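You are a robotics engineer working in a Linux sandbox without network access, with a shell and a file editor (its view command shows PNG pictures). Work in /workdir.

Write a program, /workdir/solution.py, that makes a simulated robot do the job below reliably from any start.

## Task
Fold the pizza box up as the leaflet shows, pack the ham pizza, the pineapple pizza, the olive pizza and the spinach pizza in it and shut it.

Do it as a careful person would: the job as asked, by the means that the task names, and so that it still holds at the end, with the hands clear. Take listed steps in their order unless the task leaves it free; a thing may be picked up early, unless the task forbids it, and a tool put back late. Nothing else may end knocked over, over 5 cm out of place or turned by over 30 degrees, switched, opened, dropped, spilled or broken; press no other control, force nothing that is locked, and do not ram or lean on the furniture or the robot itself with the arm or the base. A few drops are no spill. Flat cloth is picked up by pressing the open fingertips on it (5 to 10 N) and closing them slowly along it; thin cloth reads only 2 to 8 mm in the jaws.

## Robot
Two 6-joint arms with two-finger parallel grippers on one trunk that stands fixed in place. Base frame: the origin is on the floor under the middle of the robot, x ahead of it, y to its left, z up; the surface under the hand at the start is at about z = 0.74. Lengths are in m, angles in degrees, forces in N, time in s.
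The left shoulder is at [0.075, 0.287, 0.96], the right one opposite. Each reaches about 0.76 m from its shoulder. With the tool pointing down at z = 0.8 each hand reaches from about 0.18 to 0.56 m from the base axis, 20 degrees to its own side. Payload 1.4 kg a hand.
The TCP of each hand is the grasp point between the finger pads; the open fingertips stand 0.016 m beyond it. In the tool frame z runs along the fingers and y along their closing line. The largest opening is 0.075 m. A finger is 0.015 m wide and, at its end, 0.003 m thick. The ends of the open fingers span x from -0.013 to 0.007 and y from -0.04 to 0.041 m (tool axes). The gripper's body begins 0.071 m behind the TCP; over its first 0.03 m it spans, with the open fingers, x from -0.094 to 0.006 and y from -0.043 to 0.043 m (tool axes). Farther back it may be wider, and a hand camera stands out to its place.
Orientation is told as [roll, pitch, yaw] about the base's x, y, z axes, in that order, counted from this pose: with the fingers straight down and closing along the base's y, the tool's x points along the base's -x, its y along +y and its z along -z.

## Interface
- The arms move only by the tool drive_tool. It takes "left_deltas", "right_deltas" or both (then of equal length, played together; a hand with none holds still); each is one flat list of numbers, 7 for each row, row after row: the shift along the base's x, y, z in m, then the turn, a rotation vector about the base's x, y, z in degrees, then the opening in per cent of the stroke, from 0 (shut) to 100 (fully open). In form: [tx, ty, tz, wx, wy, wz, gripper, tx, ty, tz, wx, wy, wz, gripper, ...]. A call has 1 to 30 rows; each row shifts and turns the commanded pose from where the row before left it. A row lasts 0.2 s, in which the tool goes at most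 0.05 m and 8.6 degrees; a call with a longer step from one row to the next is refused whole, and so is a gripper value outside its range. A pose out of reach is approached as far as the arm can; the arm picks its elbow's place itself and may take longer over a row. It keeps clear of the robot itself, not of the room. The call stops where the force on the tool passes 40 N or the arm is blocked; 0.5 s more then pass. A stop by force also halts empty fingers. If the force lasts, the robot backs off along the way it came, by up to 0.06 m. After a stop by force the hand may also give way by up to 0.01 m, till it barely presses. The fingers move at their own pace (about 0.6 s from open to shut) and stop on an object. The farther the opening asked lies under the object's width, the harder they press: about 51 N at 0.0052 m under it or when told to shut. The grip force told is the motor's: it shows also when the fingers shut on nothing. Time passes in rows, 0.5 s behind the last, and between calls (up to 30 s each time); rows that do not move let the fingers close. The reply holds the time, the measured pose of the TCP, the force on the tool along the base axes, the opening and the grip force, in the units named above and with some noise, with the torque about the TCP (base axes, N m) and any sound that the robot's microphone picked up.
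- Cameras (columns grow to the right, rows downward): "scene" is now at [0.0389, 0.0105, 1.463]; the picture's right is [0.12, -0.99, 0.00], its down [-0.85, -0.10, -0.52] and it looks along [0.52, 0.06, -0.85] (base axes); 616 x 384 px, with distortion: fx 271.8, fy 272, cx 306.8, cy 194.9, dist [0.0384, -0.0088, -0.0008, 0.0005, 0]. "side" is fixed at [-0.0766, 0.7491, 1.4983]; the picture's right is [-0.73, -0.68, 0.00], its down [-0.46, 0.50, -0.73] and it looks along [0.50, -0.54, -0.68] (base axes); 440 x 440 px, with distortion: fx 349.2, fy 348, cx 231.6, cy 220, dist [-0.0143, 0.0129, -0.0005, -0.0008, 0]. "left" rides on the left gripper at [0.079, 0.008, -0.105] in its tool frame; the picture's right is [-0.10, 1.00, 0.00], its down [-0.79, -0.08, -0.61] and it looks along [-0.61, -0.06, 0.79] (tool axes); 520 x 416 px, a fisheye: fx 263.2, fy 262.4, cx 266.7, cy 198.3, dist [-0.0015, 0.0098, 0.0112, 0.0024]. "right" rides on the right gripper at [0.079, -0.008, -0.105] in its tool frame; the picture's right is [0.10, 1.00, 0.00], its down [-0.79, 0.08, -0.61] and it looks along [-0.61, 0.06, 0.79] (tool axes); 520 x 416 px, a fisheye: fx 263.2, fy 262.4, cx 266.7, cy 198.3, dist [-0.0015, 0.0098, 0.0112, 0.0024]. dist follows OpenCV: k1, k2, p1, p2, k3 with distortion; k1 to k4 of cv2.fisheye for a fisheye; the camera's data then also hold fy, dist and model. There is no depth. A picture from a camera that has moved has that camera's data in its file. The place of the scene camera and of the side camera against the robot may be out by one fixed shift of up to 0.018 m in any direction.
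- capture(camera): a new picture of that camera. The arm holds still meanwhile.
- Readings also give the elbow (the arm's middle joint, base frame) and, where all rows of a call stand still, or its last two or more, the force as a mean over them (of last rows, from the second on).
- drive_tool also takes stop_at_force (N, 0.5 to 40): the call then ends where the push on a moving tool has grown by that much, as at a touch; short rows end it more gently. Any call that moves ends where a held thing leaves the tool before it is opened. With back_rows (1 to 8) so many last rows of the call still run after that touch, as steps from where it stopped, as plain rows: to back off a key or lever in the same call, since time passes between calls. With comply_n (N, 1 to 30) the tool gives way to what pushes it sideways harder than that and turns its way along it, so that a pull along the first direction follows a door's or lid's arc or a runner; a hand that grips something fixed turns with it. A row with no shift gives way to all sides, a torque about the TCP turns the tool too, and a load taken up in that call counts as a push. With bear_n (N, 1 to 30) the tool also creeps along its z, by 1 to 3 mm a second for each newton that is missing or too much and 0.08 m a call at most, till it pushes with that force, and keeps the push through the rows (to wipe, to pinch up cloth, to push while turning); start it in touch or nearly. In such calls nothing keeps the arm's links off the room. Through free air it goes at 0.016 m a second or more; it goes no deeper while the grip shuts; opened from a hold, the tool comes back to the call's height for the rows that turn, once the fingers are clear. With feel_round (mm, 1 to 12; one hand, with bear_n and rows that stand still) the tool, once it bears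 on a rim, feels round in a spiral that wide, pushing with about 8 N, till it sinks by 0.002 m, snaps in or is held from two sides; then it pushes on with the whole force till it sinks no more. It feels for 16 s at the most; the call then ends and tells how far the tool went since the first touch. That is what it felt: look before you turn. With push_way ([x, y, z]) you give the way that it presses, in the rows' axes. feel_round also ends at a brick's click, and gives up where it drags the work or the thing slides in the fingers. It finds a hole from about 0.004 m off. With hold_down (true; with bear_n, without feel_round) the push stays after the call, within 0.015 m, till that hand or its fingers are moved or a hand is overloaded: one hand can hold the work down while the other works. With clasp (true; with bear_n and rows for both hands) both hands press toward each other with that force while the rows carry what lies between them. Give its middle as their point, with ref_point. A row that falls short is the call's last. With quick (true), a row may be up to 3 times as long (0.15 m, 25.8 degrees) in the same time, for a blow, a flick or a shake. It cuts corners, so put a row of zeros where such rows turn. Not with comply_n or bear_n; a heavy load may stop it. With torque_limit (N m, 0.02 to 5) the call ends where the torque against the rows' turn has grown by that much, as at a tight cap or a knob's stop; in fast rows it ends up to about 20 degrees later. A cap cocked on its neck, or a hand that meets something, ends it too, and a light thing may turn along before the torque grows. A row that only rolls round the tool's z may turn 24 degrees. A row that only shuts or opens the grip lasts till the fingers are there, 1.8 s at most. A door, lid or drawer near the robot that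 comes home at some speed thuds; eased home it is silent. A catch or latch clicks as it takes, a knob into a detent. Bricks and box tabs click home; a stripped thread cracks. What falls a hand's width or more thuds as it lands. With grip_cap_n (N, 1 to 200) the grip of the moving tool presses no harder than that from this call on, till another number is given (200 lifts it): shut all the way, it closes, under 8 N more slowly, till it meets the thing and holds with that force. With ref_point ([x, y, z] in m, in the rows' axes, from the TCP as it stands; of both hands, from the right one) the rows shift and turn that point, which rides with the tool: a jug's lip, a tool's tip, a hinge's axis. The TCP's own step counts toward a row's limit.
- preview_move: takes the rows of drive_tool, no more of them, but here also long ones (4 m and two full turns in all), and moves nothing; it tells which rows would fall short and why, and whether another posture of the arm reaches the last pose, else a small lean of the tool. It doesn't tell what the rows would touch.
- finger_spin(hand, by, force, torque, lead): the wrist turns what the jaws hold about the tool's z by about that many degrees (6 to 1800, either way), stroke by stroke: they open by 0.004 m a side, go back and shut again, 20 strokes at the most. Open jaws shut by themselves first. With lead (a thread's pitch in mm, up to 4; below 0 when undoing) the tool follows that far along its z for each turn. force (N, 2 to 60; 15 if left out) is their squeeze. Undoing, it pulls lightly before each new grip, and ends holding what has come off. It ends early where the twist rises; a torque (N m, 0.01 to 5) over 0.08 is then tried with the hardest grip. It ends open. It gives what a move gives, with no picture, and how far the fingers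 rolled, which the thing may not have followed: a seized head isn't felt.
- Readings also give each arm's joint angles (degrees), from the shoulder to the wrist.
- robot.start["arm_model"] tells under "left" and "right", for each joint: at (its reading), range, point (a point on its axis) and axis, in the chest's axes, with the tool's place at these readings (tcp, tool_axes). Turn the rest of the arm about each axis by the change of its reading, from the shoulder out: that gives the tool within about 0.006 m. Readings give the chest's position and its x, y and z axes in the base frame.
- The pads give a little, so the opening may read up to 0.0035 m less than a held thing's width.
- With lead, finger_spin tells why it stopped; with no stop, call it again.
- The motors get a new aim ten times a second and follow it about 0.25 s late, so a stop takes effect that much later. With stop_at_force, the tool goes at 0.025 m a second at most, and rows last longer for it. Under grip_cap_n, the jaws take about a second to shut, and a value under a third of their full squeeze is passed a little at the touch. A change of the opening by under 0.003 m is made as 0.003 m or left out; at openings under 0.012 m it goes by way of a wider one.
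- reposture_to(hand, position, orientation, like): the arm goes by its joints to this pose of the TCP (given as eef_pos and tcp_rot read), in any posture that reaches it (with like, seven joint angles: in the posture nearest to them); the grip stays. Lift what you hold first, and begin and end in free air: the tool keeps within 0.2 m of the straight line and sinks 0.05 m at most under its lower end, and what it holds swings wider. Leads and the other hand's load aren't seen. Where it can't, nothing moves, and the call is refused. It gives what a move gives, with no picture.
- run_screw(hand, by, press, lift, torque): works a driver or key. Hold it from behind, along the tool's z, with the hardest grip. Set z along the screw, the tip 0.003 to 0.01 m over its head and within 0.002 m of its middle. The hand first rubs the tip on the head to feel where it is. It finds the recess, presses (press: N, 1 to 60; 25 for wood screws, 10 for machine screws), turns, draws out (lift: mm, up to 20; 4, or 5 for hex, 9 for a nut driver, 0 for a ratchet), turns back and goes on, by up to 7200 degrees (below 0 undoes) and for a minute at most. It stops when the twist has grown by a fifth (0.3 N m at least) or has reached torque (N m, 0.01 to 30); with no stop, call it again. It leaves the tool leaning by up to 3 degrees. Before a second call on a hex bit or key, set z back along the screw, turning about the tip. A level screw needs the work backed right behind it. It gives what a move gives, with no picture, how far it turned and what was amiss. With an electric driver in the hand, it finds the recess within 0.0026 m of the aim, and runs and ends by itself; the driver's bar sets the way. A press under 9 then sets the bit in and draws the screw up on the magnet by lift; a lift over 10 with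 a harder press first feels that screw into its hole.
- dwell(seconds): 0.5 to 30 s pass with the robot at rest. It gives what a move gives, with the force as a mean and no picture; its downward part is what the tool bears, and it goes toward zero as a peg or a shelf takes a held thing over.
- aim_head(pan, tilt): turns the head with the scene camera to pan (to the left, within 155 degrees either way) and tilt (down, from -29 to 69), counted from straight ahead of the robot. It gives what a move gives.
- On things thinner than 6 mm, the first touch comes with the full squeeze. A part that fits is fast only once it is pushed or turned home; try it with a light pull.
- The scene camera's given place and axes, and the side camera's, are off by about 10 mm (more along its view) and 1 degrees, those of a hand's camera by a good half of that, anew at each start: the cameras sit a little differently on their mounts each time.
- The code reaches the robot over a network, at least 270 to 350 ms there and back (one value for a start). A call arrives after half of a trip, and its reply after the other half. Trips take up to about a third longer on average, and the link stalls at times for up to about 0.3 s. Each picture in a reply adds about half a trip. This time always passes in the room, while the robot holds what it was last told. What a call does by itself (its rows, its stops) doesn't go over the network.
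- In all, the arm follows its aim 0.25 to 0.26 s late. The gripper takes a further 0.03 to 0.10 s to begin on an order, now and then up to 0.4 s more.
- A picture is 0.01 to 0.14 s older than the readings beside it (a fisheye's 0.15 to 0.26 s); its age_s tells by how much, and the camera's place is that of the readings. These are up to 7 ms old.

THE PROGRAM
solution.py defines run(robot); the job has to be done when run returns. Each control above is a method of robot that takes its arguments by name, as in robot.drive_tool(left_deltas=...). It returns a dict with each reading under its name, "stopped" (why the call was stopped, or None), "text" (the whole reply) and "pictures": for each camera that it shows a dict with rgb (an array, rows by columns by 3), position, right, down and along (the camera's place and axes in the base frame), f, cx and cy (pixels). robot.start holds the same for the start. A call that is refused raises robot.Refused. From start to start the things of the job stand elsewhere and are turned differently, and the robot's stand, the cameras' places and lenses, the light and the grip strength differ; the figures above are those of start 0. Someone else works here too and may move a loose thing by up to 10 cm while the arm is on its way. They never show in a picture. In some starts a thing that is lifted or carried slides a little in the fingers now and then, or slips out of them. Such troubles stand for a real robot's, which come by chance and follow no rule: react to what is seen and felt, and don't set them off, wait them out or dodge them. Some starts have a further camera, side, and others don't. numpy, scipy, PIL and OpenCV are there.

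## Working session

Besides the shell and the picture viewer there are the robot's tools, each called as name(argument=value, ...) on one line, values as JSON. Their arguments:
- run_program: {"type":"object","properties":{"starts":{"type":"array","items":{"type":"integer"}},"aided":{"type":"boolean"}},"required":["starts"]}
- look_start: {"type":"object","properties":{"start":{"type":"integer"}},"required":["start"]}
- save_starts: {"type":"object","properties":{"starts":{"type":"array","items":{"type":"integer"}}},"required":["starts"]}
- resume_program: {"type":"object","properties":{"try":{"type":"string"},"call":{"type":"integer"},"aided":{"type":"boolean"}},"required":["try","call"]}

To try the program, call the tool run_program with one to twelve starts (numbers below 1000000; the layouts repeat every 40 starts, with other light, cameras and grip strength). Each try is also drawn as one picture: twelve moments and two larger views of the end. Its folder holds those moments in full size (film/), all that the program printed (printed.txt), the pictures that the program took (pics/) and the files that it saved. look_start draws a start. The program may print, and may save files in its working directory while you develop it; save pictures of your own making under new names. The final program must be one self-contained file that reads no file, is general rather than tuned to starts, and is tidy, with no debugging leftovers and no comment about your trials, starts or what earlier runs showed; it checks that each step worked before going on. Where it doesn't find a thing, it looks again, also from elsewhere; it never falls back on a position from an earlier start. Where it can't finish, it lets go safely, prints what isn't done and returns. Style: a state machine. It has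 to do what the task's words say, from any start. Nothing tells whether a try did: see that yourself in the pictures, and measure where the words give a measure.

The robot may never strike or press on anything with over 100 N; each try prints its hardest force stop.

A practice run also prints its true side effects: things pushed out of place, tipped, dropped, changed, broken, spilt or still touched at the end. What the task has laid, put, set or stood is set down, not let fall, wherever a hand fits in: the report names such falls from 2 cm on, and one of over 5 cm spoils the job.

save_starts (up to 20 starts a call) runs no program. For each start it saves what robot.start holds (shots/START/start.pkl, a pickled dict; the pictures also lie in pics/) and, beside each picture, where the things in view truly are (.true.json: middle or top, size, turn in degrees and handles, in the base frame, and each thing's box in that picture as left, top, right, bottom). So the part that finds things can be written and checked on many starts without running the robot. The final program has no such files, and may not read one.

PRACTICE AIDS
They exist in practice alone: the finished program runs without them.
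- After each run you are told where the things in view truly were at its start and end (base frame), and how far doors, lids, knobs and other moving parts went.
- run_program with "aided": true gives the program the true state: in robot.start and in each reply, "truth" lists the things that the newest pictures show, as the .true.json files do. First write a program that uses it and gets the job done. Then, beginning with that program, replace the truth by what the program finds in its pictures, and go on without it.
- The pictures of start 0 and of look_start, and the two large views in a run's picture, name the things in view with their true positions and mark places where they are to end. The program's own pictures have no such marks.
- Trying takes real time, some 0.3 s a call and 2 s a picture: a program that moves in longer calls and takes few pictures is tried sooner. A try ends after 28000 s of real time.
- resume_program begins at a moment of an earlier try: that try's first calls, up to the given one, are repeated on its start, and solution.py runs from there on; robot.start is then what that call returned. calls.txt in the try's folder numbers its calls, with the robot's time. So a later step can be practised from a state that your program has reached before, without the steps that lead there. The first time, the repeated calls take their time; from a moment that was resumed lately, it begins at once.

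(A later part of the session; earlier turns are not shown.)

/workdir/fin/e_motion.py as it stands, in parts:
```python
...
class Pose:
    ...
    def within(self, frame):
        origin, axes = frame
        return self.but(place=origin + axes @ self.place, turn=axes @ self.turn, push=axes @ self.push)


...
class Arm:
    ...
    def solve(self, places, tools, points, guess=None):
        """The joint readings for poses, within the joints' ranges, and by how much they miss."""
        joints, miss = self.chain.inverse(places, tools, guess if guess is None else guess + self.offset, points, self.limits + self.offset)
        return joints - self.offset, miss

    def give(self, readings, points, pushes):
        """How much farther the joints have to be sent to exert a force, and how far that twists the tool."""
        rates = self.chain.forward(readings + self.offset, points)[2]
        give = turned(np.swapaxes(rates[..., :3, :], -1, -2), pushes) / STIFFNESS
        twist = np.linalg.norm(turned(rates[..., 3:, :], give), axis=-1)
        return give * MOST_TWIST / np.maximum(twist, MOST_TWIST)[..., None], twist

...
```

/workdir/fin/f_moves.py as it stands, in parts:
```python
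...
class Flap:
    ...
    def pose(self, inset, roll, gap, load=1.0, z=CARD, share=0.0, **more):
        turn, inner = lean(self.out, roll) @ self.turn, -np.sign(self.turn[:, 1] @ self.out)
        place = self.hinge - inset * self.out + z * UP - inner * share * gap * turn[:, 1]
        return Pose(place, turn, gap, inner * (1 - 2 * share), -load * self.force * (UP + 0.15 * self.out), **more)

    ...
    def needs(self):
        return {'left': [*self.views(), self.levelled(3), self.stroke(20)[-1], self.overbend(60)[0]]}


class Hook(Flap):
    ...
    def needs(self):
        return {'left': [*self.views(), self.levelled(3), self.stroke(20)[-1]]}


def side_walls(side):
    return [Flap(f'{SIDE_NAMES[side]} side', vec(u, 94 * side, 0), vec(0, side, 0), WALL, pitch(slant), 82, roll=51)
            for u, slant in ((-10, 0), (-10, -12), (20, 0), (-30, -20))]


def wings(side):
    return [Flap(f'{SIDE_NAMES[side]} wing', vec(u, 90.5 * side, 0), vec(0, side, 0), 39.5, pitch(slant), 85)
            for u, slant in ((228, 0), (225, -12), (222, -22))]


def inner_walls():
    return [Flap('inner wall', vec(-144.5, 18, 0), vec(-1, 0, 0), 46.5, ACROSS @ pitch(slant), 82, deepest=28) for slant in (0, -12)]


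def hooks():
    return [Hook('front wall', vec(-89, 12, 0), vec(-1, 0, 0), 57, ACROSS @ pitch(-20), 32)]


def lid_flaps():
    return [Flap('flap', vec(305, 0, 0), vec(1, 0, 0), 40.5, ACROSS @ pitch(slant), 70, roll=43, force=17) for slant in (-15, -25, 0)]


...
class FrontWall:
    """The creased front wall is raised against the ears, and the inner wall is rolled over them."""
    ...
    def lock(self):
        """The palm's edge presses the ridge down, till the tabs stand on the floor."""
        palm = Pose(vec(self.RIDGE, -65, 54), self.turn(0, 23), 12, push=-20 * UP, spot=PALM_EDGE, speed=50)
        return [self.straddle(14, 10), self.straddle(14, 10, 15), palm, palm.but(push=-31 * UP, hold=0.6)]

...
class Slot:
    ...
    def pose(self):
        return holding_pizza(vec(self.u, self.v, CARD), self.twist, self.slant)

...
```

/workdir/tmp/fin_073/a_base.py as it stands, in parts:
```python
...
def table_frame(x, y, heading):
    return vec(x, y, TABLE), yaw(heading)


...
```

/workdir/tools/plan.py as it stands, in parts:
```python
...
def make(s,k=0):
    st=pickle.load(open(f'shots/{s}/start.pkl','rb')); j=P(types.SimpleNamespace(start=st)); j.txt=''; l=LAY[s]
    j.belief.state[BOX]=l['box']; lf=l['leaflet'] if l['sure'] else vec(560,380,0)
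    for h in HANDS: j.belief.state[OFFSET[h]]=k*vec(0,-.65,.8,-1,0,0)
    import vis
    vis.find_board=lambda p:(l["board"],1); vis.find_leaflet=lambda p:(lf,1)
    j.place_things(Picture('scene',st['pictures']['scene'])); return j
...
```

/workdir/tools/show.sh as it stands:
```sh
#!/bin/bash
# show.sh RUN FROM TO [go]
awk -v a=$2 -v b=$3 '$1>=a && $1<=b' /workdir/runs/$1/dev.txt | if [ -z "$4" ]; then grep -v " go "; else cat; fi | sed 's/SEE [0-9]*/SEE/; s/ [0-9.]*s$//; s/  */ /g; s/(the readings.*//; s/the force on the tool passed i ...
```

```bash
cd /workdir && for s in 37 18 9 33; do echo "== $s"; n=$(grep "CHECKPOINT LOCK" runs/072_start$s/dev.txt | head -1 | cut -d' ' -f1); tools/show.sh 072_start$s $n 9999 | grep -E " do L|SETB|!!|SEE left front" | head -24 | cut -d' ' -f3- | cut -c1-100; done | head -75; cat > tmp/p1.py <<'E'
import sys; sys.path.insert(0,'tools'); from plan import *
j=make(0); a=j.left
def tw(pose,pl):
    p=pose.within(table_frame(*pl)); q,m=a.solve(p.place,p.tool,p.point); return '%.0f'%a.give(q,p.point,p.push)[1]+('!' if m>1 else '')
for n,f,pls in (('ls',side_walls(1),[(330,150,0),(400,100,0)]),('rs',side_walls(-1),[(330,150,0),(400,100,0)]),('iw',inner_walls(),[(440,120,10)]),('hk',hooks(),[(440,120,10)]),('lw',wings(1),[(220,130,0),(280,100,0)]),('rw',wings(-1),[(160,130,0),(220,130,0),(280,100,0)]),('fl',lid_flaps(),[(160,130,10),(200,130,10),(240,130,10)])):
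    print(n,[[ '/'.join(tw(p,pl) for p in w.needs()['left'][2:]) for w in f] for pl in pls])
print([tw(FrontWall().lock()[-1],pl) for pl in [(400,100,0),(440,120,10),(460,50,17),(380,160,0)]])
E
python3 tmp/p1.py
```

```text
== 37
left front wall sh 0.87 0.87 a=32 err [ 0.1 -2.6 -0.5] ls+4 lfe-3 fw+6
L[-136 46 11] e[1 -1 -2] F[3 -3 -3] w73/0 | 
L[-124 48 12] e[-3 1 -1] F[4 -3 -1] w73/0 | 
L[-113 48 22] e[1 2 1] F[3 0 5] w73/1 | fw=42
L[-109 48 25] e[-1 1 -1] F[5 -4 -2] w73/2 | fw=48
L[-107 47 24] e[-4 2 -4] F[6 0 -3] w73/3 | 
L[-103 47 27] e[1 8 -3] F[4 1 11] w73/3 | 435 92 7 fw=54
L[-96 47 30] e[2 6 1] F[8 -5 -1] w73/3 | 437 92 6 rs=84 lfe=87 rfe=87 fw=74
L[-91 45 31] e[5 5 2] F[8 -6 -1] w73/2 | lfe=89 rfe=89 fw=84
L[-93 35 33] e[4 -6 4] F[2 -1 -4] w50/1 | 
L[-96 33 31] e[1 -8 2] F[3 -2 5] w43/0 | fw=78 iw=98
L[-94 33 32] e[2 -8 4] F[2 1 3] w36/0 | lfe=91 fw=82 iw=106
stopped in row 4 (left hand): the held thing left the tool; the commanded pose is now the 
L[-91 34 29] e[5 -6 2] F[4 -1 -4] w29/1 | ls=87 rs=87 lfe=89 fw=86 wt=6 iw=122
L[-90 37 27] e[7 -4 2] F[3 0 -4] w24/2 | fw=90 iw=133
stopped in row 4 (left hand): the held thing left the tool; the commanded pose is now the 
L[-90 37 27] e[7 -4 5] F[4 -1 -8] w20/5 | wt=15
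L[-91 38 26] e[6 -3 8] F[5 -2 -15] w16/9 | ls=89 rs=89 wt=29 iw=131
stopped in row 5 (left hand):  40 N 

L[-81 37 95] e[-1 -2 2] F[0 0 3] w38/0 | 434 104 6 ls=86 rs=86 lfe=85 rfe=84 fw=52 wt=15 iw=94
left front wall sh 0.92 0.88 a=52 err [ 2. -5.8 -0.4] iw-6
L[-126 43 24] e[-4 1 -2] F[4 -2 -3] w75/0 | 
L[-107 44 25] e[0 1 -1] F[5 -1 -5] w75/0 | 
== 18
left front wall sh 0.86 0.71 a=25 err [ 5.6 -6.6 -0.4] ls+6 fw-4 iw-11
L[-139 40 8] e[-2 0 0] F[2 -5 -2] w74/0 | 
L[-120 41 9] e[1 0 1] F[2 -4 -3] w74/0 | 
L[-113 41 18] e[1 0 0] F[1 0 5] w75/1 | fw=38
L[-106 40 24] e[0 0 0] F[2 -2 5] w75/1 | fw=48
L[-103 41 27] e[-3 0 -1] F[3 7 4] w75/1 | fw=55
L[-95 40 30] e[0 0 1] F[7 -3 4] w75/2 | 454 48 17 lfe=86 rfe=86 fw=72
L[-86 41 31] e[4 1 2] F[8 -6 -2] w75/2 | lfe=90 rfe=90 fw=90
L[-85 41 31] e[3 1 2] F[7 -5 -2] w75/1 | 
L[-91 40 29] e[1 2 0] F[2 0 -3] w50/1 | 458 49 16 lfe=88 rfe=88 fw=82
L[-91 40 29] e[0 1 0] F[2 -1 3] w42/1 | iw=100
stopped in row 3 (left hand): the held thing left the tool; the commanded pose is now the 
L[-90 39 27] e[0 0 -1] F[2 -1 1] w37/0 | ls=84 rs=84 fw=86 wt=3 iw=112
L[-87 39 26] e[3 0 -1] F[3 -5 -4] w28/1 | ls=86 rs=86 fw=89 iw=126
stopped in row 3 (left hand): the held thing left the tool; the commanded pose is now the 
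L[-86 39 27] e[4 0 2] F[3 -5 -6] w25/2 | lfe=90 rfe=90 wt=8 iw=131
stopped in row 4 (left hand): the held thing left the tool; the commanded pose is now the 
L[-87 38 24] e[3 -1 2] F[2 -3 -7] w20/2 | wt=25 iw=128
L[-88 38 23] e[3 -1 5] F[2 -5 -11] w17/5 | ls=88 rs=88 wt=37 iw=126
L[-81 41 2] e[3 1 -1] F[0 0 -22] w19/0 | wt=46
stopped in row 19 (left hand): the held thing left the tool; the commanded pose is now the
stopped in row 11 (left hand): the arm was blocked; the commanded pose is now the measured

L[-90 26 75] e[31 -80 -26] F[-1 -1 2] w33/0 | 526 -5 23 lfe=85 rfe=85 fw=52 wt=31 iw=87
== 9
left front wall sh 0.90 0.80 a=30 err [-9.7 7.4 1.1] lfe+4 fw+8 wt-9 iw+12
L[-145 58 5] e[3 4 -7] F[7 -3 -10] w75/0 | 
L[-132 52 6] e[0 -3 -6] F[4 -3 -3] w75/0 | fw=24
L[-127 53 13] e[-2 -2 -7] F[4 1 5] w75/0 | fw=32
L[-119 56 18] e[-1 2 -7] F[3 1 5] w75/0 | fw=41
L[-116 57 19] e[-3 2 -9] F[6 -1 -4] w75/0 | fw=45
L[-113 58 19] e[-3 7 -11] F[8 -3 -1] w75/0 | 459 118 8 
L[-112 58 18] e[-3 10 -12] F[10 -3 0] w75/0 | 463 119 6 fw=47
L[-111 58 17] e[-5 8 -12] F[10 -5 -2] w75/0 | 
L[-114 54 15] e[-5 7 -14] F[1 -1 -3] w52/2 | 465 120 5 
L[-114 54 14] e[-7 7 -15] F[-1 0 5] w47/28 | fw=45 wt=3 iw=106
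L[-118 53 11] e[-11 6 -17] F[-2 2 6] w47/27 | wt=7 iw=108
L[-117 54 11] e[-13 4 -16] F[3 0 0] w47/27 | 462 119 6 lfe=92 rfe=90 fw=52
L[-117 53 12] e[-11 4 -13] F[4 -1 0] w47/27 | lfe=100 rfe=99 fw=59
L[-118 52 12] e[-12 3 -10] F[5 -3 -1] w47/26 | ls=91 rs=91 lfe=103 fw=64 iw=112
L[-120 53 13] e[-14 3 -5] F[7 -3 -5] w47/29 | lfe=106 rfe=104 fw=68

L[-87 56 100] e[11 -8 -2] F[1 1 2] w68/0 | ls=86 rs=86 lfe=87 rfe=83 fw=34 iw=93
left front wall sh 0.92 0.90 a=31 err [-10.9 6. 1.2] wt+25 iw-22
L[-144 52 6] e[5 0 -7] F[4 -1 -4] w75/0 | 
L[-129 49 10] e[4 -3 -4] F[5 -2 0] w75/0 | 
L[-124 50 18] e[2 -3 -3] F[2 1 6] w75/0 | fw=38
L[-119 51 21] e[0 -1 -5] F[-1 5 4] w75/1 | fw=44
L[-116 53 20] e[-2 0 -8] F[4 2 -4] w75/1 | fw=47
ls [['0/17/19', '8/16/18', '1/16/18', '12/16/18'], ['2/16/17!', '9/14/16', '3/15/13!', '14/14/16']]
rs [['7/17/16', '12/21/17', '7/17/16', '15/24/19'], ['9/19/17', '14/23/19', '9/19/17', '17/27/22']]
iw [['3/18/17!', '7/17/18']]
hk [['11/17']]
lw [['3/14/14!', '11/14/14', '17/15/14'], ['5/11!/12!', '12/13/14!', '18/15/14']]
rw [['8/18/16', '13/21/18', '18/25/21'], ['8/18/16', '14/21/18', '19/26/21'], ['12!/19/17', '16!/23/20', '21/27/23']]
fl [['10/22/19', '12/24/21', '8/17/15'], ['11/23/20', '13/25/22', '9/19/16'], ['12/24/21', '13/26/23', '9!/20/17']]
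['8', '9', '11', '7']
```

```bash
cd /workdir; ls; wc -l fin/*; cat build.sh; cat src/dev3.py
```

```text
__pycache__
build.sh
exp.py
fin
pics
runs
shots
solution.py
src
start0
tmp
tools
  127 fin/a_base.py
  103 fin/b_box.py
  288 fin/c_vision.py
   95 fin/d_scene.py
  205 fin/e_motion.py
  309 fin/f_moves.py
  183 fin/g_worker.py
  390 fin/h_job.py
 1700 total
#!/bin/bash
# build.sh STOP_AFTER MAX_SETBACKS SPLIT   (no arguments: the final program)
cd /workdir; cat fin/[a-h]_*.py > solution.py
if [ -n "$1" ]; then cat src/dev3.py >> solution.py; echo "STOP_AFTER, MAX_SETBACKS, SPLIT = '$1', ${2:-2}, ${3:-5}" >> solution.py; [ -f exp3.py ] && cat exp3.py >> solution.py; fi
python3 -m py_compile solution.py && wc -l solution.py


# ================================================================ DEV ONLY
import pickle, glob, time, traceback
np.set_printoptions(precision=1, suppress=True, linewidth=200)
TN = {'left lid wing': 'left wing', 'right lid wing': 'right wing', 'lid flap': 'flap'}
AB = {n: {'lid': 'lid', 'flap': 'flap'}.get(n, ''.join(w[0] for w in n.split())) for n in NAMES}
fi = lambda v: ' '.join('%d' % round(x) for x in v)

class Tap:
    def __init__(s, robot, job): s.r, s.job, s.n, s.start, s.Refused = robot, job, 0, robot.start, robot.Refused
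    def __getattr__(s, name):
        def call(**k):
            s.n += 1; r = getattr(s.r, name)(**k); s.job.see(r); return r
        return call

class Dev(Job):
    def __init__(s, robot):
        s.joints = []; s.T, s.shown, s.f, s.cks, s.looks, s.clock = {}, None, open('dev.txt', 'w'), [], [], 0
        tap = Tap(robot, s); ck = None
        if 'arm_model' not in robot.start or robot.start['clock'] > 0:
            st = robot.start; key = np.r_[st['clock'] * 20, st['left_joint angles'], st['right_joint angles']]
            all_ = [c for f in sorted(glob.glob('/workdir/runs/*/ck.pkl')) for c in pickle.load(open(f, 'rb'))]
            ck = min(all_, key=lambda c: np.abs(c['key'] - key).sum()); print('resume', ck['state'], ck['n'], np.abs(ck['key'] - key).sum().round(1))
            tap.start = {**ck['start'], **{k: v for k, v in st.items() if k != 'arm_model'}}; tap.n = ck['n']
        super().__init__(tap)
        s.start = {k: v for k, v in tap.start.items() if k != 'pictures'}
        if ck:
            s.belief.state, s.belief.spread = ck['belief']; s.T = ck['T']; s.state = State[ck['state']]
            s.__dict__.update(ck['job'])
            for h, a in s.arms.items():
                a.__dict__.update(ck['arms'][h]); a.want = Pose(**a.want)
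        s.see(robot.start)
    def see(s, r):
        for t in r.get('truth', []) or []:
            n = t['name'].replace('pizza box ', ''); s.T[TN.get(n, n)] = t
        if 'left_eef_pos' in r: s.last = r; s.clock = r['clock']
    def truth(s):
        t = s.T.get('pizza box')
        if not t: return s.belief.state[:17].copy()
        return np.r_[1000 * np.array(t['centre'][:2]), (t['yaw'] + 270) % 360 - 180, [s.T[n]['now'] if n in s.T else 0 for n in NAMES[1:]]]
    def log(s, *a): print(s.robot.n, *a, file=s.f, flush=True)
    def angtxt(s, v, old=None): return ' '.join('%s=%d' % (AB[n], round(a)) for k, (n, a) in enumerate(zip(NAMES[1:], v[3:])) if abs(a - (0 if old is None else old[3 + k])) > 1.6)
    def send(s, arm, rows, cap):
        n = s.clicks; stop, short = super().send(arm, rows, cap)
        s.extra = (stop[:90] if stop else '') + ' CLICK' * (s.clicks - n) + (' '.join(l[-110:] for l in s.last['text'].splitlines() if 'short by' in l))
        if s.extra: s.log('!!', s.extra)
        return stop, short
    def show(s, tag, arm):
        tr = s.truth(); o, A = table_frame(*tr[:3]); r = s.last; h = arm.name
        if s.shown is None: s.shown = np.zeros(17)
        ch = s.angtxt(tr, s.shown); box = fi(tr[:3]) if np.abs(tr[:3] - s.shown[:3]).max() > 1.5 else ''
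        m = np.abs(tr - s.shown) > 1.6; m[:3] = bool(box); s.shown[m] = tr[m]
        s.log(tag, '%s[%s] e[%s] F[%s] w%.0f/%.0f |' % (h[0].upper(), fi((arm.place() - o) @ A), fi((arm.place() - arm.want.place) @ A), fi(-np.array(r[h + '_wrist_force']) @ A), arm.width, r[h + '_grasp_force']), box, ch)
    def do(s, arm, poses, frame=None):
        frame = frame or s.belief.frame()
        for _, g in groupby(poses, lambda p: p.cap):
            g = list(g); cut = [k + 1 for k, p in enumerate(g[:-1]) if p.hold >= SPLIT]
            for a, b in zip([0] + cut, cut + [len(g)]):
                super().do(arm, g[a:b], frame); s.show('do', arm)
    def travel(s, arm, pose, frame=None):
        super().travel(arm, pose, frame); s.show('go', arm)
    def picture(s, arm=None, view=None, frame=None):
        p = super().picture(arm, view, frame); p.n = s.robot.n; p.truth = s.truth(); return p
    def study(s, pictures, panel=None, angles=(), moved=4):
        picture = pictures[-1]
        s.looks.append(dict(pics=[dict(n=p.n, cam=p.name, joints=p.joints) for p in pictures], n=picture.n, belief=(s.belief.state.copy(), s.belief.spread.copy()), panel=panel, angles=list(angles), moved=moved, truth=picture.truth))
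        t = time.process_time(); fit = super().study(pictures, panel, angles, moved); t = time.process_time() - t
        e = s.belief.state[:17] - picture.truth
        s.log('SEE', picture.n, picture.name, panel or '', 'FAIL' if not fit else 'sh %.2f' % fit.share() + (' %.2f a=%d' % (fit.share(panel), s.belief[panel]) if panel else ''), 'err', e[:3], ' '.join('%s%+d' % (AB[n], round(x)) for n, x in zip(NAMES[1:], e[3:]) if abs(x) > 3), '%.1fs' % t)
        return fit
    def level(s, flap):
        r = super().level(flap); s.log('LEVEL %.1f %.2f' % (r, 0.5 - s.left.moment @ s.belief.frame()[1] @ np.cross(UP, flap.out) / (flap.force * s.left.width))); return r
    def drive(s, arm, aims, cap):
        super().drive(arm, aims, cap)
        s.joints.append(dict(n=s.robot.n, h=arm.name, wanted=arm.wanted.copy(), trim=arm.trim.copy(), lead=arm.lead.copy(), read=arm.read_joints.copy(), sent=arm.chain.inverse(*arm.sent, arm.wanted)[0], push=arm.want.push.copy(), z=arm.want.place[2] - TABLE, rows=len(aims)))
    def calibrate(s, arm):
        super().calibrate(arm); s.log('offset', arm.name, arm.offset, s.belief.state[MOUNT[arm.name]])
    def checkpoint(s):
        s.robot.dwell(seconds=0.5); r = s.last
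        s.cks.append(dict(key=np.r_[r['clock'] * 20, r['left_joint angles'], r['right_joint angles']], n=s.robot.n, state=s.state.name, start=s.start, T=dict(s.T),
            belief=(s.belief.state.copy(), s.belief.spread.copy()), job={k: pickle.loads(pickle.dumps(getattr(s, k))) for k in KEEP},
            arms={h: {**{k: np.copy(getattr(a, k)) for k in ('wanted', 'lead', 'trim')}, 'sent': a.sent, 'last_aim': getattr(a, 'last_aim', None), 'want': dict(a.want.__dict__)} for h, a in s.arms.items()}))
        s.save(); s.log('CHECKPOINT', s.state.name)
    def save(s):
        pickle.dump(s.joints, open('joints.pkl', 'wb')); pickle.dump(s.cks, open('ck.pkl', 'wb')); pickle.dump((s.start, s.looks), open('looks.pkl', 'wb'))
    def arrange(s, ways, later=()):
        s.checkpoint(); w = super().arrange(ways, later)
        s.log('ARRANGE', type(w).__name__, getattr(w, 'panel', ''), [w is x for x in ways].index(True), 'room %d' % s.room(w.needs())[0]); return w
    def carry(s, placing, grip):
        s.log('CARRY', placing, grip.place); super().carry(placing, grip)
    def step(s):
        old = s.state
        try: super().step()
        except Exception:
            tb = traceback.format_exc(); print('CRASH', tb[-400:]); s.log('CRASH', tb); s.setbacks[s.state] += 1; s.free_hands()
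        tr = s.truth()
        if old is not s.state:
            line = '%s %ds [%s] %s' % (old.name, s.clock, fi(tr[:3]), s.angtxt(tr, getattr(s, 'told', None))); s.told = tr; print(line); s.log('==', line)
        if s.setbacks[s.state] >= MAX_SETBACKS and SKIP and s.state.name != STOP_AFTER:
            s.log('SKIP', s.state.name); print('SKIP', s.state.name); s.belief.reset(np.arange(17), tr, [6, 6, 2] + [2] * 14); s.state = list(State)[list(State).index(s.state) + 1]
        if old.name == STOP_AFTER and old is not s.state or s.setbacks[s.state] >= MAX_SETBACKS:
            s.checkpoint(); raise SystemExit
    def free_hands(s):
        s.log('SETBACK'); print('  at call', s.robot.n, s.angtxt(s.truth())); super().free_hands()

def run(robot):
    job = Dev(robot)
    try:
        job.run()
    except SystemExit:
        pass
    finally:
        job.save()
SKIP = True
KEEP = ('things', 'board', 'packed', 'folded')
```

```bash
cd /workdir; cat fin/e_motion.py
```

```text
# ---------------------------------------------------------------- poses and the room for them

FULL_GRIP, PIZZA_GRIP = 200, 4.5
MOST_TWIST = 20.0  # a tool that stays much farther off its commanded turn counts as blocked
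TIP, PADS, PALM_EDGE = (-1, 16), (-1, 12), (-90, -71)
IN_ROOM, ON_TABLE = (np.zeros(3), np.eye(3)), table_frame(0, 0, 0)

# Slices through the hand and its camera: z, least and greatest x, half width, share of the opening added to it.
SLICES = [(16, -6, 5, 3, 0.5), (-2, -20, 6, 8, 0.5), (-20, -36, 6, 16, 0.5), (-38, -50, 6, 22, 0.5), (-55, -66, 6, 27, 0.5),
          (-72, -94, 6, 27, 0.5), (-72, -94, 6, 43, 0), (-101, -94, 6, 45, 0), (-135, -76, -12, 30, 0),
          (-175, -76, -12, 30, 0), (-215, -76, -12, 30, 0), (-96, 68, 104, 20, 0), (-125, 60, 104, 20, 0)]
HAND = np.array([(x, side * half, z) for z, *ends, half, _ in SLICES for x in ends for side in (-1, 1)], float)
JAWS = np.array([(0, side * share, 0) for *_, share in SLICES for _ in range(2) for side in (-1, 1)])


@dataclass
class Pose:
    """Where a spot of the hand is to be, how the tool is turned from straight down, and what it does there."""
    place: np.ndarray
    turn: np.ndarray = field(default_factory=lambda: np.eye(3))
    gap: float = 0.0
    finger: float = 0.0  # the spot lies on the finger at -1 or 1, or between them
    push: np.ndarray = field(default_factory=lambda: np.zeros(3))
    spot: tuple = TIP
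    speed: float = 150.0
    grip: float = None  # the opening that the jaws are told, where the gap is what they should meet
    cap: float = FULL_GRIP
    hold: float = 0.0  # seconds

    @property
    def tool(self):
        return self.turn @ DOWN

    @property
    def point(self):
        return vec(self.spot[0], self.finger * self.gap / 2, self.spot[1])

    @property
    def opening(self):
        return self.gap if self.grip is None else self.grip

    def but(self, **changes):
        return replace(self, **changes)

    def moved(self, shift, **changes):
        return self.but(place=self.place + shift, **changes)

    def free(self, shift, **changes):
        """The same pose, shifted, with nothing pressed or held."""
        return self.moved(shift, **{'push': np.zeros(3), 'speed': 150.0, 'grip': None, 'cap': FULL_GRIP, 'hold': 0.0, **changes})

    def within(self, frame):
        origin, axes = frame
        return self.but(place=origin + axes @ self.place, turn=axes @ self.turn, push=axes @ self.push)


def block(frame, low, high):
    """A solid, as the normals and offsets of its faces."""
    origin, axes = frame
    normals = np.r_[axes.T, -axes.T]
    return normals, np.r_[high, np.negative(low)] + normals @ origin


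def disc(foot):
    """A pizza as a solid."""
    normals = np.array([(cos(bearing), sin(bearing), 0) for bearing in range(0, 360, 30)] + [UP])
    return normals, normals @ foot + np.where(normals[:, 2], PIZZA_TOP, PIZZA_RADIUS)


def clearance(points, solids):
    """How far the nearest of some points is from the nearest solid."""
    return np.min([(points @ normals.T - offsets).max(-1).min(-1) for normals, offsets in solids], 0)


STAND = block(ON_TABLE, (-999, -999, -999), (160, 999, 108))


class Arm:
    """Turns wanted poses into rows, allowing for the joints' offsets, friction and give."""

    def __init__(self, name, start, belief):
        self.name, self.belief, self.side = name, belief, 1 if name == 'left' else -1
        self.chain = Chain(start['arm_model'][name], np.array(start['chest position']))
        self.limits = self.chain.limits + [[1], [-1]]
        self.read(start)
        self.sent = self.measured
        self.relax()

    def read(self, reply):
        tool = Rotation.from_euler('xyz', reply[self.name + '_tcp_rot'], degrees=True).as_matrix() @ DOWN
        self.measured = 1000 * np.array(reply[self.name + '_eef_pos']), tool
        self.read_joints = self.chain.inverse(*self.measured, np.array(reply[self.name + '_joint angles'])[JOINTS])[0]
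        self.width, self.moment = 1000 * reply[self.name + '_width'], 1000 * np.array(reply[self.name + '_moment'])

    def relax(self):
        """Take the pose that the arm is in as the wanted one."""
        self.wanted, self.lead, self.trim = self.read_joints, np.zeros(6), np.zeros(6)
        place, tool, _ = self.chain.forward(self.joints, Pose(UP).point)
        self.want, self.last_aim = Pose(place, tool @ DOWN, self.width), (*self.sent, self.width)

    @property
    def offset(self):
        return self.belief.state[OFFSET[self.name]]

    @property
    def joints(self):
        return self.read_joints + self.offset

    def place(self, **changes):
        """Where the wanted pose's spot is."""
        return self.chain.forward(self.joints, self.want.but(gap=self.width, **changes).point)[0]

    def solve(self, places, tools, points, guess=None):
        """The joint readings for poses, within the joints' ranges, and by how much they miss."""
        joints, miss = self.chain.inverse(places, tools, guess if guess is None else guess + self.offset, points, self.limits + self.offset)
        return joints - self.offset, miss

    def give(self, readings, points, pushes):
        """How much farther the joints have to be sent to exert a force, and how far that twists the tool."""
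        rates = self.chain.forward(readings + self.offset, points)[2]
        give = turned(np.swapaxes(rates[..., :3, :], -1, -2), pushes) / STIFFNESS
        twist = np.linalg.norm(turned(rates[..., 3:, :], give), axis=-1)
        return give * MOST_TWIST / np.maximum(twist, MOST_TWIST)[..., None], twist

    def room(self, readings, gaps, solids, give=0):
        """The least of the hand's distances from the solids and the stand, and of the joints' from their stops."""
        hand = HAND + np.asarray(gaps)[..., None, None] * JAWS
        (place, tool, _), (aim, aim_tool, _) = self.chain.forward(readings + self.offset), self.chain.forward(readings + give)
        stops = np.min([bound for joints in (readings, readings + give) for bound in (joints - self.limits[0], self.limits[1] - joints)], (0, -1))
        return np.min([clearance(place[..., None, :] + hand @ np.swapaxes(tool, -1, -2), solids),
                       clearance(aim[..., None, :] + hand @ np.swapaxes(aim_tool, -1, -2), [STAND]),
                       3 * stops, 140 - np.linalg.norm(aim - self.chain.forward(readings)[0], axis=-1)], 0)

    def room_for(self, poses, frames, solids):
        """The room that the tightest of some poses leaves, in each of many frames."""
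        origins, axes = (part[:, None] for part in frames)
        places, tools, points, pushes, gaps = (np.array([getattr(pose, name) for pose in poses]) for name in ('place', 'tool', 'point', 'push', 'gap'))
        readings, miss = self.solve(origins + turned(axes, places), axes @ tools, points)
        give, twist = self.give(readings, points, turned(axes, pushes))
        return (np.minimum(self.room(readings, gaps, solids, give), 12 + 2 * (MOST_TWIST - twist)) - miss).min(1)

    def aim(self, readings, gap, give=0):
        readings = readings + self.trim
        self.lead, self.wanted = np.clip(self.lead + (readings - self.wanted) / 0.15, -1, 1), readings
        self.last_aim = *self.chain.forward(np.clip(readings + SAG + FRICTION * self.lead + give, *self.limits))[:2], gap
        return self.last_aim

    def toward(self, goal):
        """Aims, one for each row, that take the wanted pose straight to a goal; a grip comes first, in a row that waits for it."""
        old, self.want = self.want, goal
        aims = [] if goal.grip in (None, old.grip) else [(*self.last_aim[:2], goal.grip)]
        if old.cap < FULL_GRIP <= goal.cap:
            old = old.but(gap=self.width)
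        twist = turn_of(goal.turn @ old.turn.T)
        count = 1 + int(max(np.linalg.norm(goal.place - old.place) / (0.2 * goal.speed), np.linalg.norm(twist) / (4 if goal.push.any() else 7),
                            np.linalg.norm(goal.push - old.push) / 5, abs(goal.gap - old.gap) / 20))
        for share in np.arange(1, count + 1) / count:
            place, point, push, gap = ((1 - share) * getattr(old, name) + share * getattr(goal, name) for name in ('place', 'point', 'push', 'gap'))
            readings = self.solve(place, rotation(share * twist) @ old.tool, point, self.wanted)[0]
            aims.append(self.aim(readings, goal.but(gap=gap).opening, self.give(readings, point, push)[0]))
        return aims + aims[-1:] * round(goal.hold / 0.2)

    def route(self, goal, solids):
        """Aims that take the hand over or round the solids to a goal, by the joints."""
        home, best = vec(300, 170 * self.side), None
        heights, pulls = np.array([(height, pull) for height in (0, 110, 150, 200, 250) for pull in (0, 0.6)]).T
        stations = [np.tile(self.wanted, (len(heights), 1))]
        for pose, share in ((self.want, 0), (self.want, 1), (goal, 1), (goal, 0)):
            places = np.c_[pose.place[:2] + share * pulls[:, None] * (home - pose.place[:2]), np.maximum(pose.place[2], TABLE + heights)]
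            stations.append(self.solve(places, np.tile(pose.tool, (len(places), 1, 1)), pose.point)[0])
        stations.append(np.tile(self.solve(goal.place, goal.tool, goal.point)[0], (len(heights), 1)))
        for way in np.swapaxes(stations, 0, 1):
            places, _, _ = self.chain.forward(way)
            times = np.maximum(np.linalg.norm(np.diff(places, axis=0), axis=1) / (0.28 * goal.speed), np.abs(np.diff(way, axis=0)).max(1) / 7)
            path = np.concatenate([np.linspace(a, b, int(time + 1.9))[1:] for a, b, time in zip(way, way[1:], times)] + [way[-1:]])
            cost = len(path) + np.sum(np.maximum(30 - self.room(path, np.full(len(path), goal.gap), solids), 0) ** 2) / 40
            if best is None or cost < best[0]:
                best = cost, path
        self.want, self.trim = goal, np.zeros(6)
        aims = [self.aim(readings, goal.opening) for readings in best[1]]
        return aims + aims[-1:] * round(goal.hold / 0.2)

    def correct(self, limit=1.5):
        """Send the joints on by what they lag behind, up to some degrees in all."""
        wanted = self.solve(self.want.place, self.want.tool, self.want.point, self.wanted)[0]
        self.trim = np.clip(self.trim + wanted - self.read_joints, -limit, limit)

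    def realign(self):
        """In free air the arm follows its commands, so a wide gap means that count of them has been lost."""
        expected = self.chain.forward(self.read_joints + SAG + FRICTION * self.lead)[:2]
        if np.linalg.norm(expected[0] - self.sent[0]) > 14:
            self.sent = expected

    def rows(self, aims):
        """Rows for drive_tool, and the aim that each of them serves."""
        rows, owners = [], []
        for k, (place, tool, gap) in enumerate(aims):
            shift, twist = place - self.sent[0], turn_of(tool @ self.sent[1].T)
            count = 1 + int(max(np.linalg.norm(shift) / 49, np.linalg.norm(twist) / 8.5))
            rows += [[*shift / count / 1000, *twist / count, np.clip(100 * gap / OPEN, 0, 100)]] * count
            owners += [k] * count
            self.sent = place, tool
        return np.array(rows), owners
```

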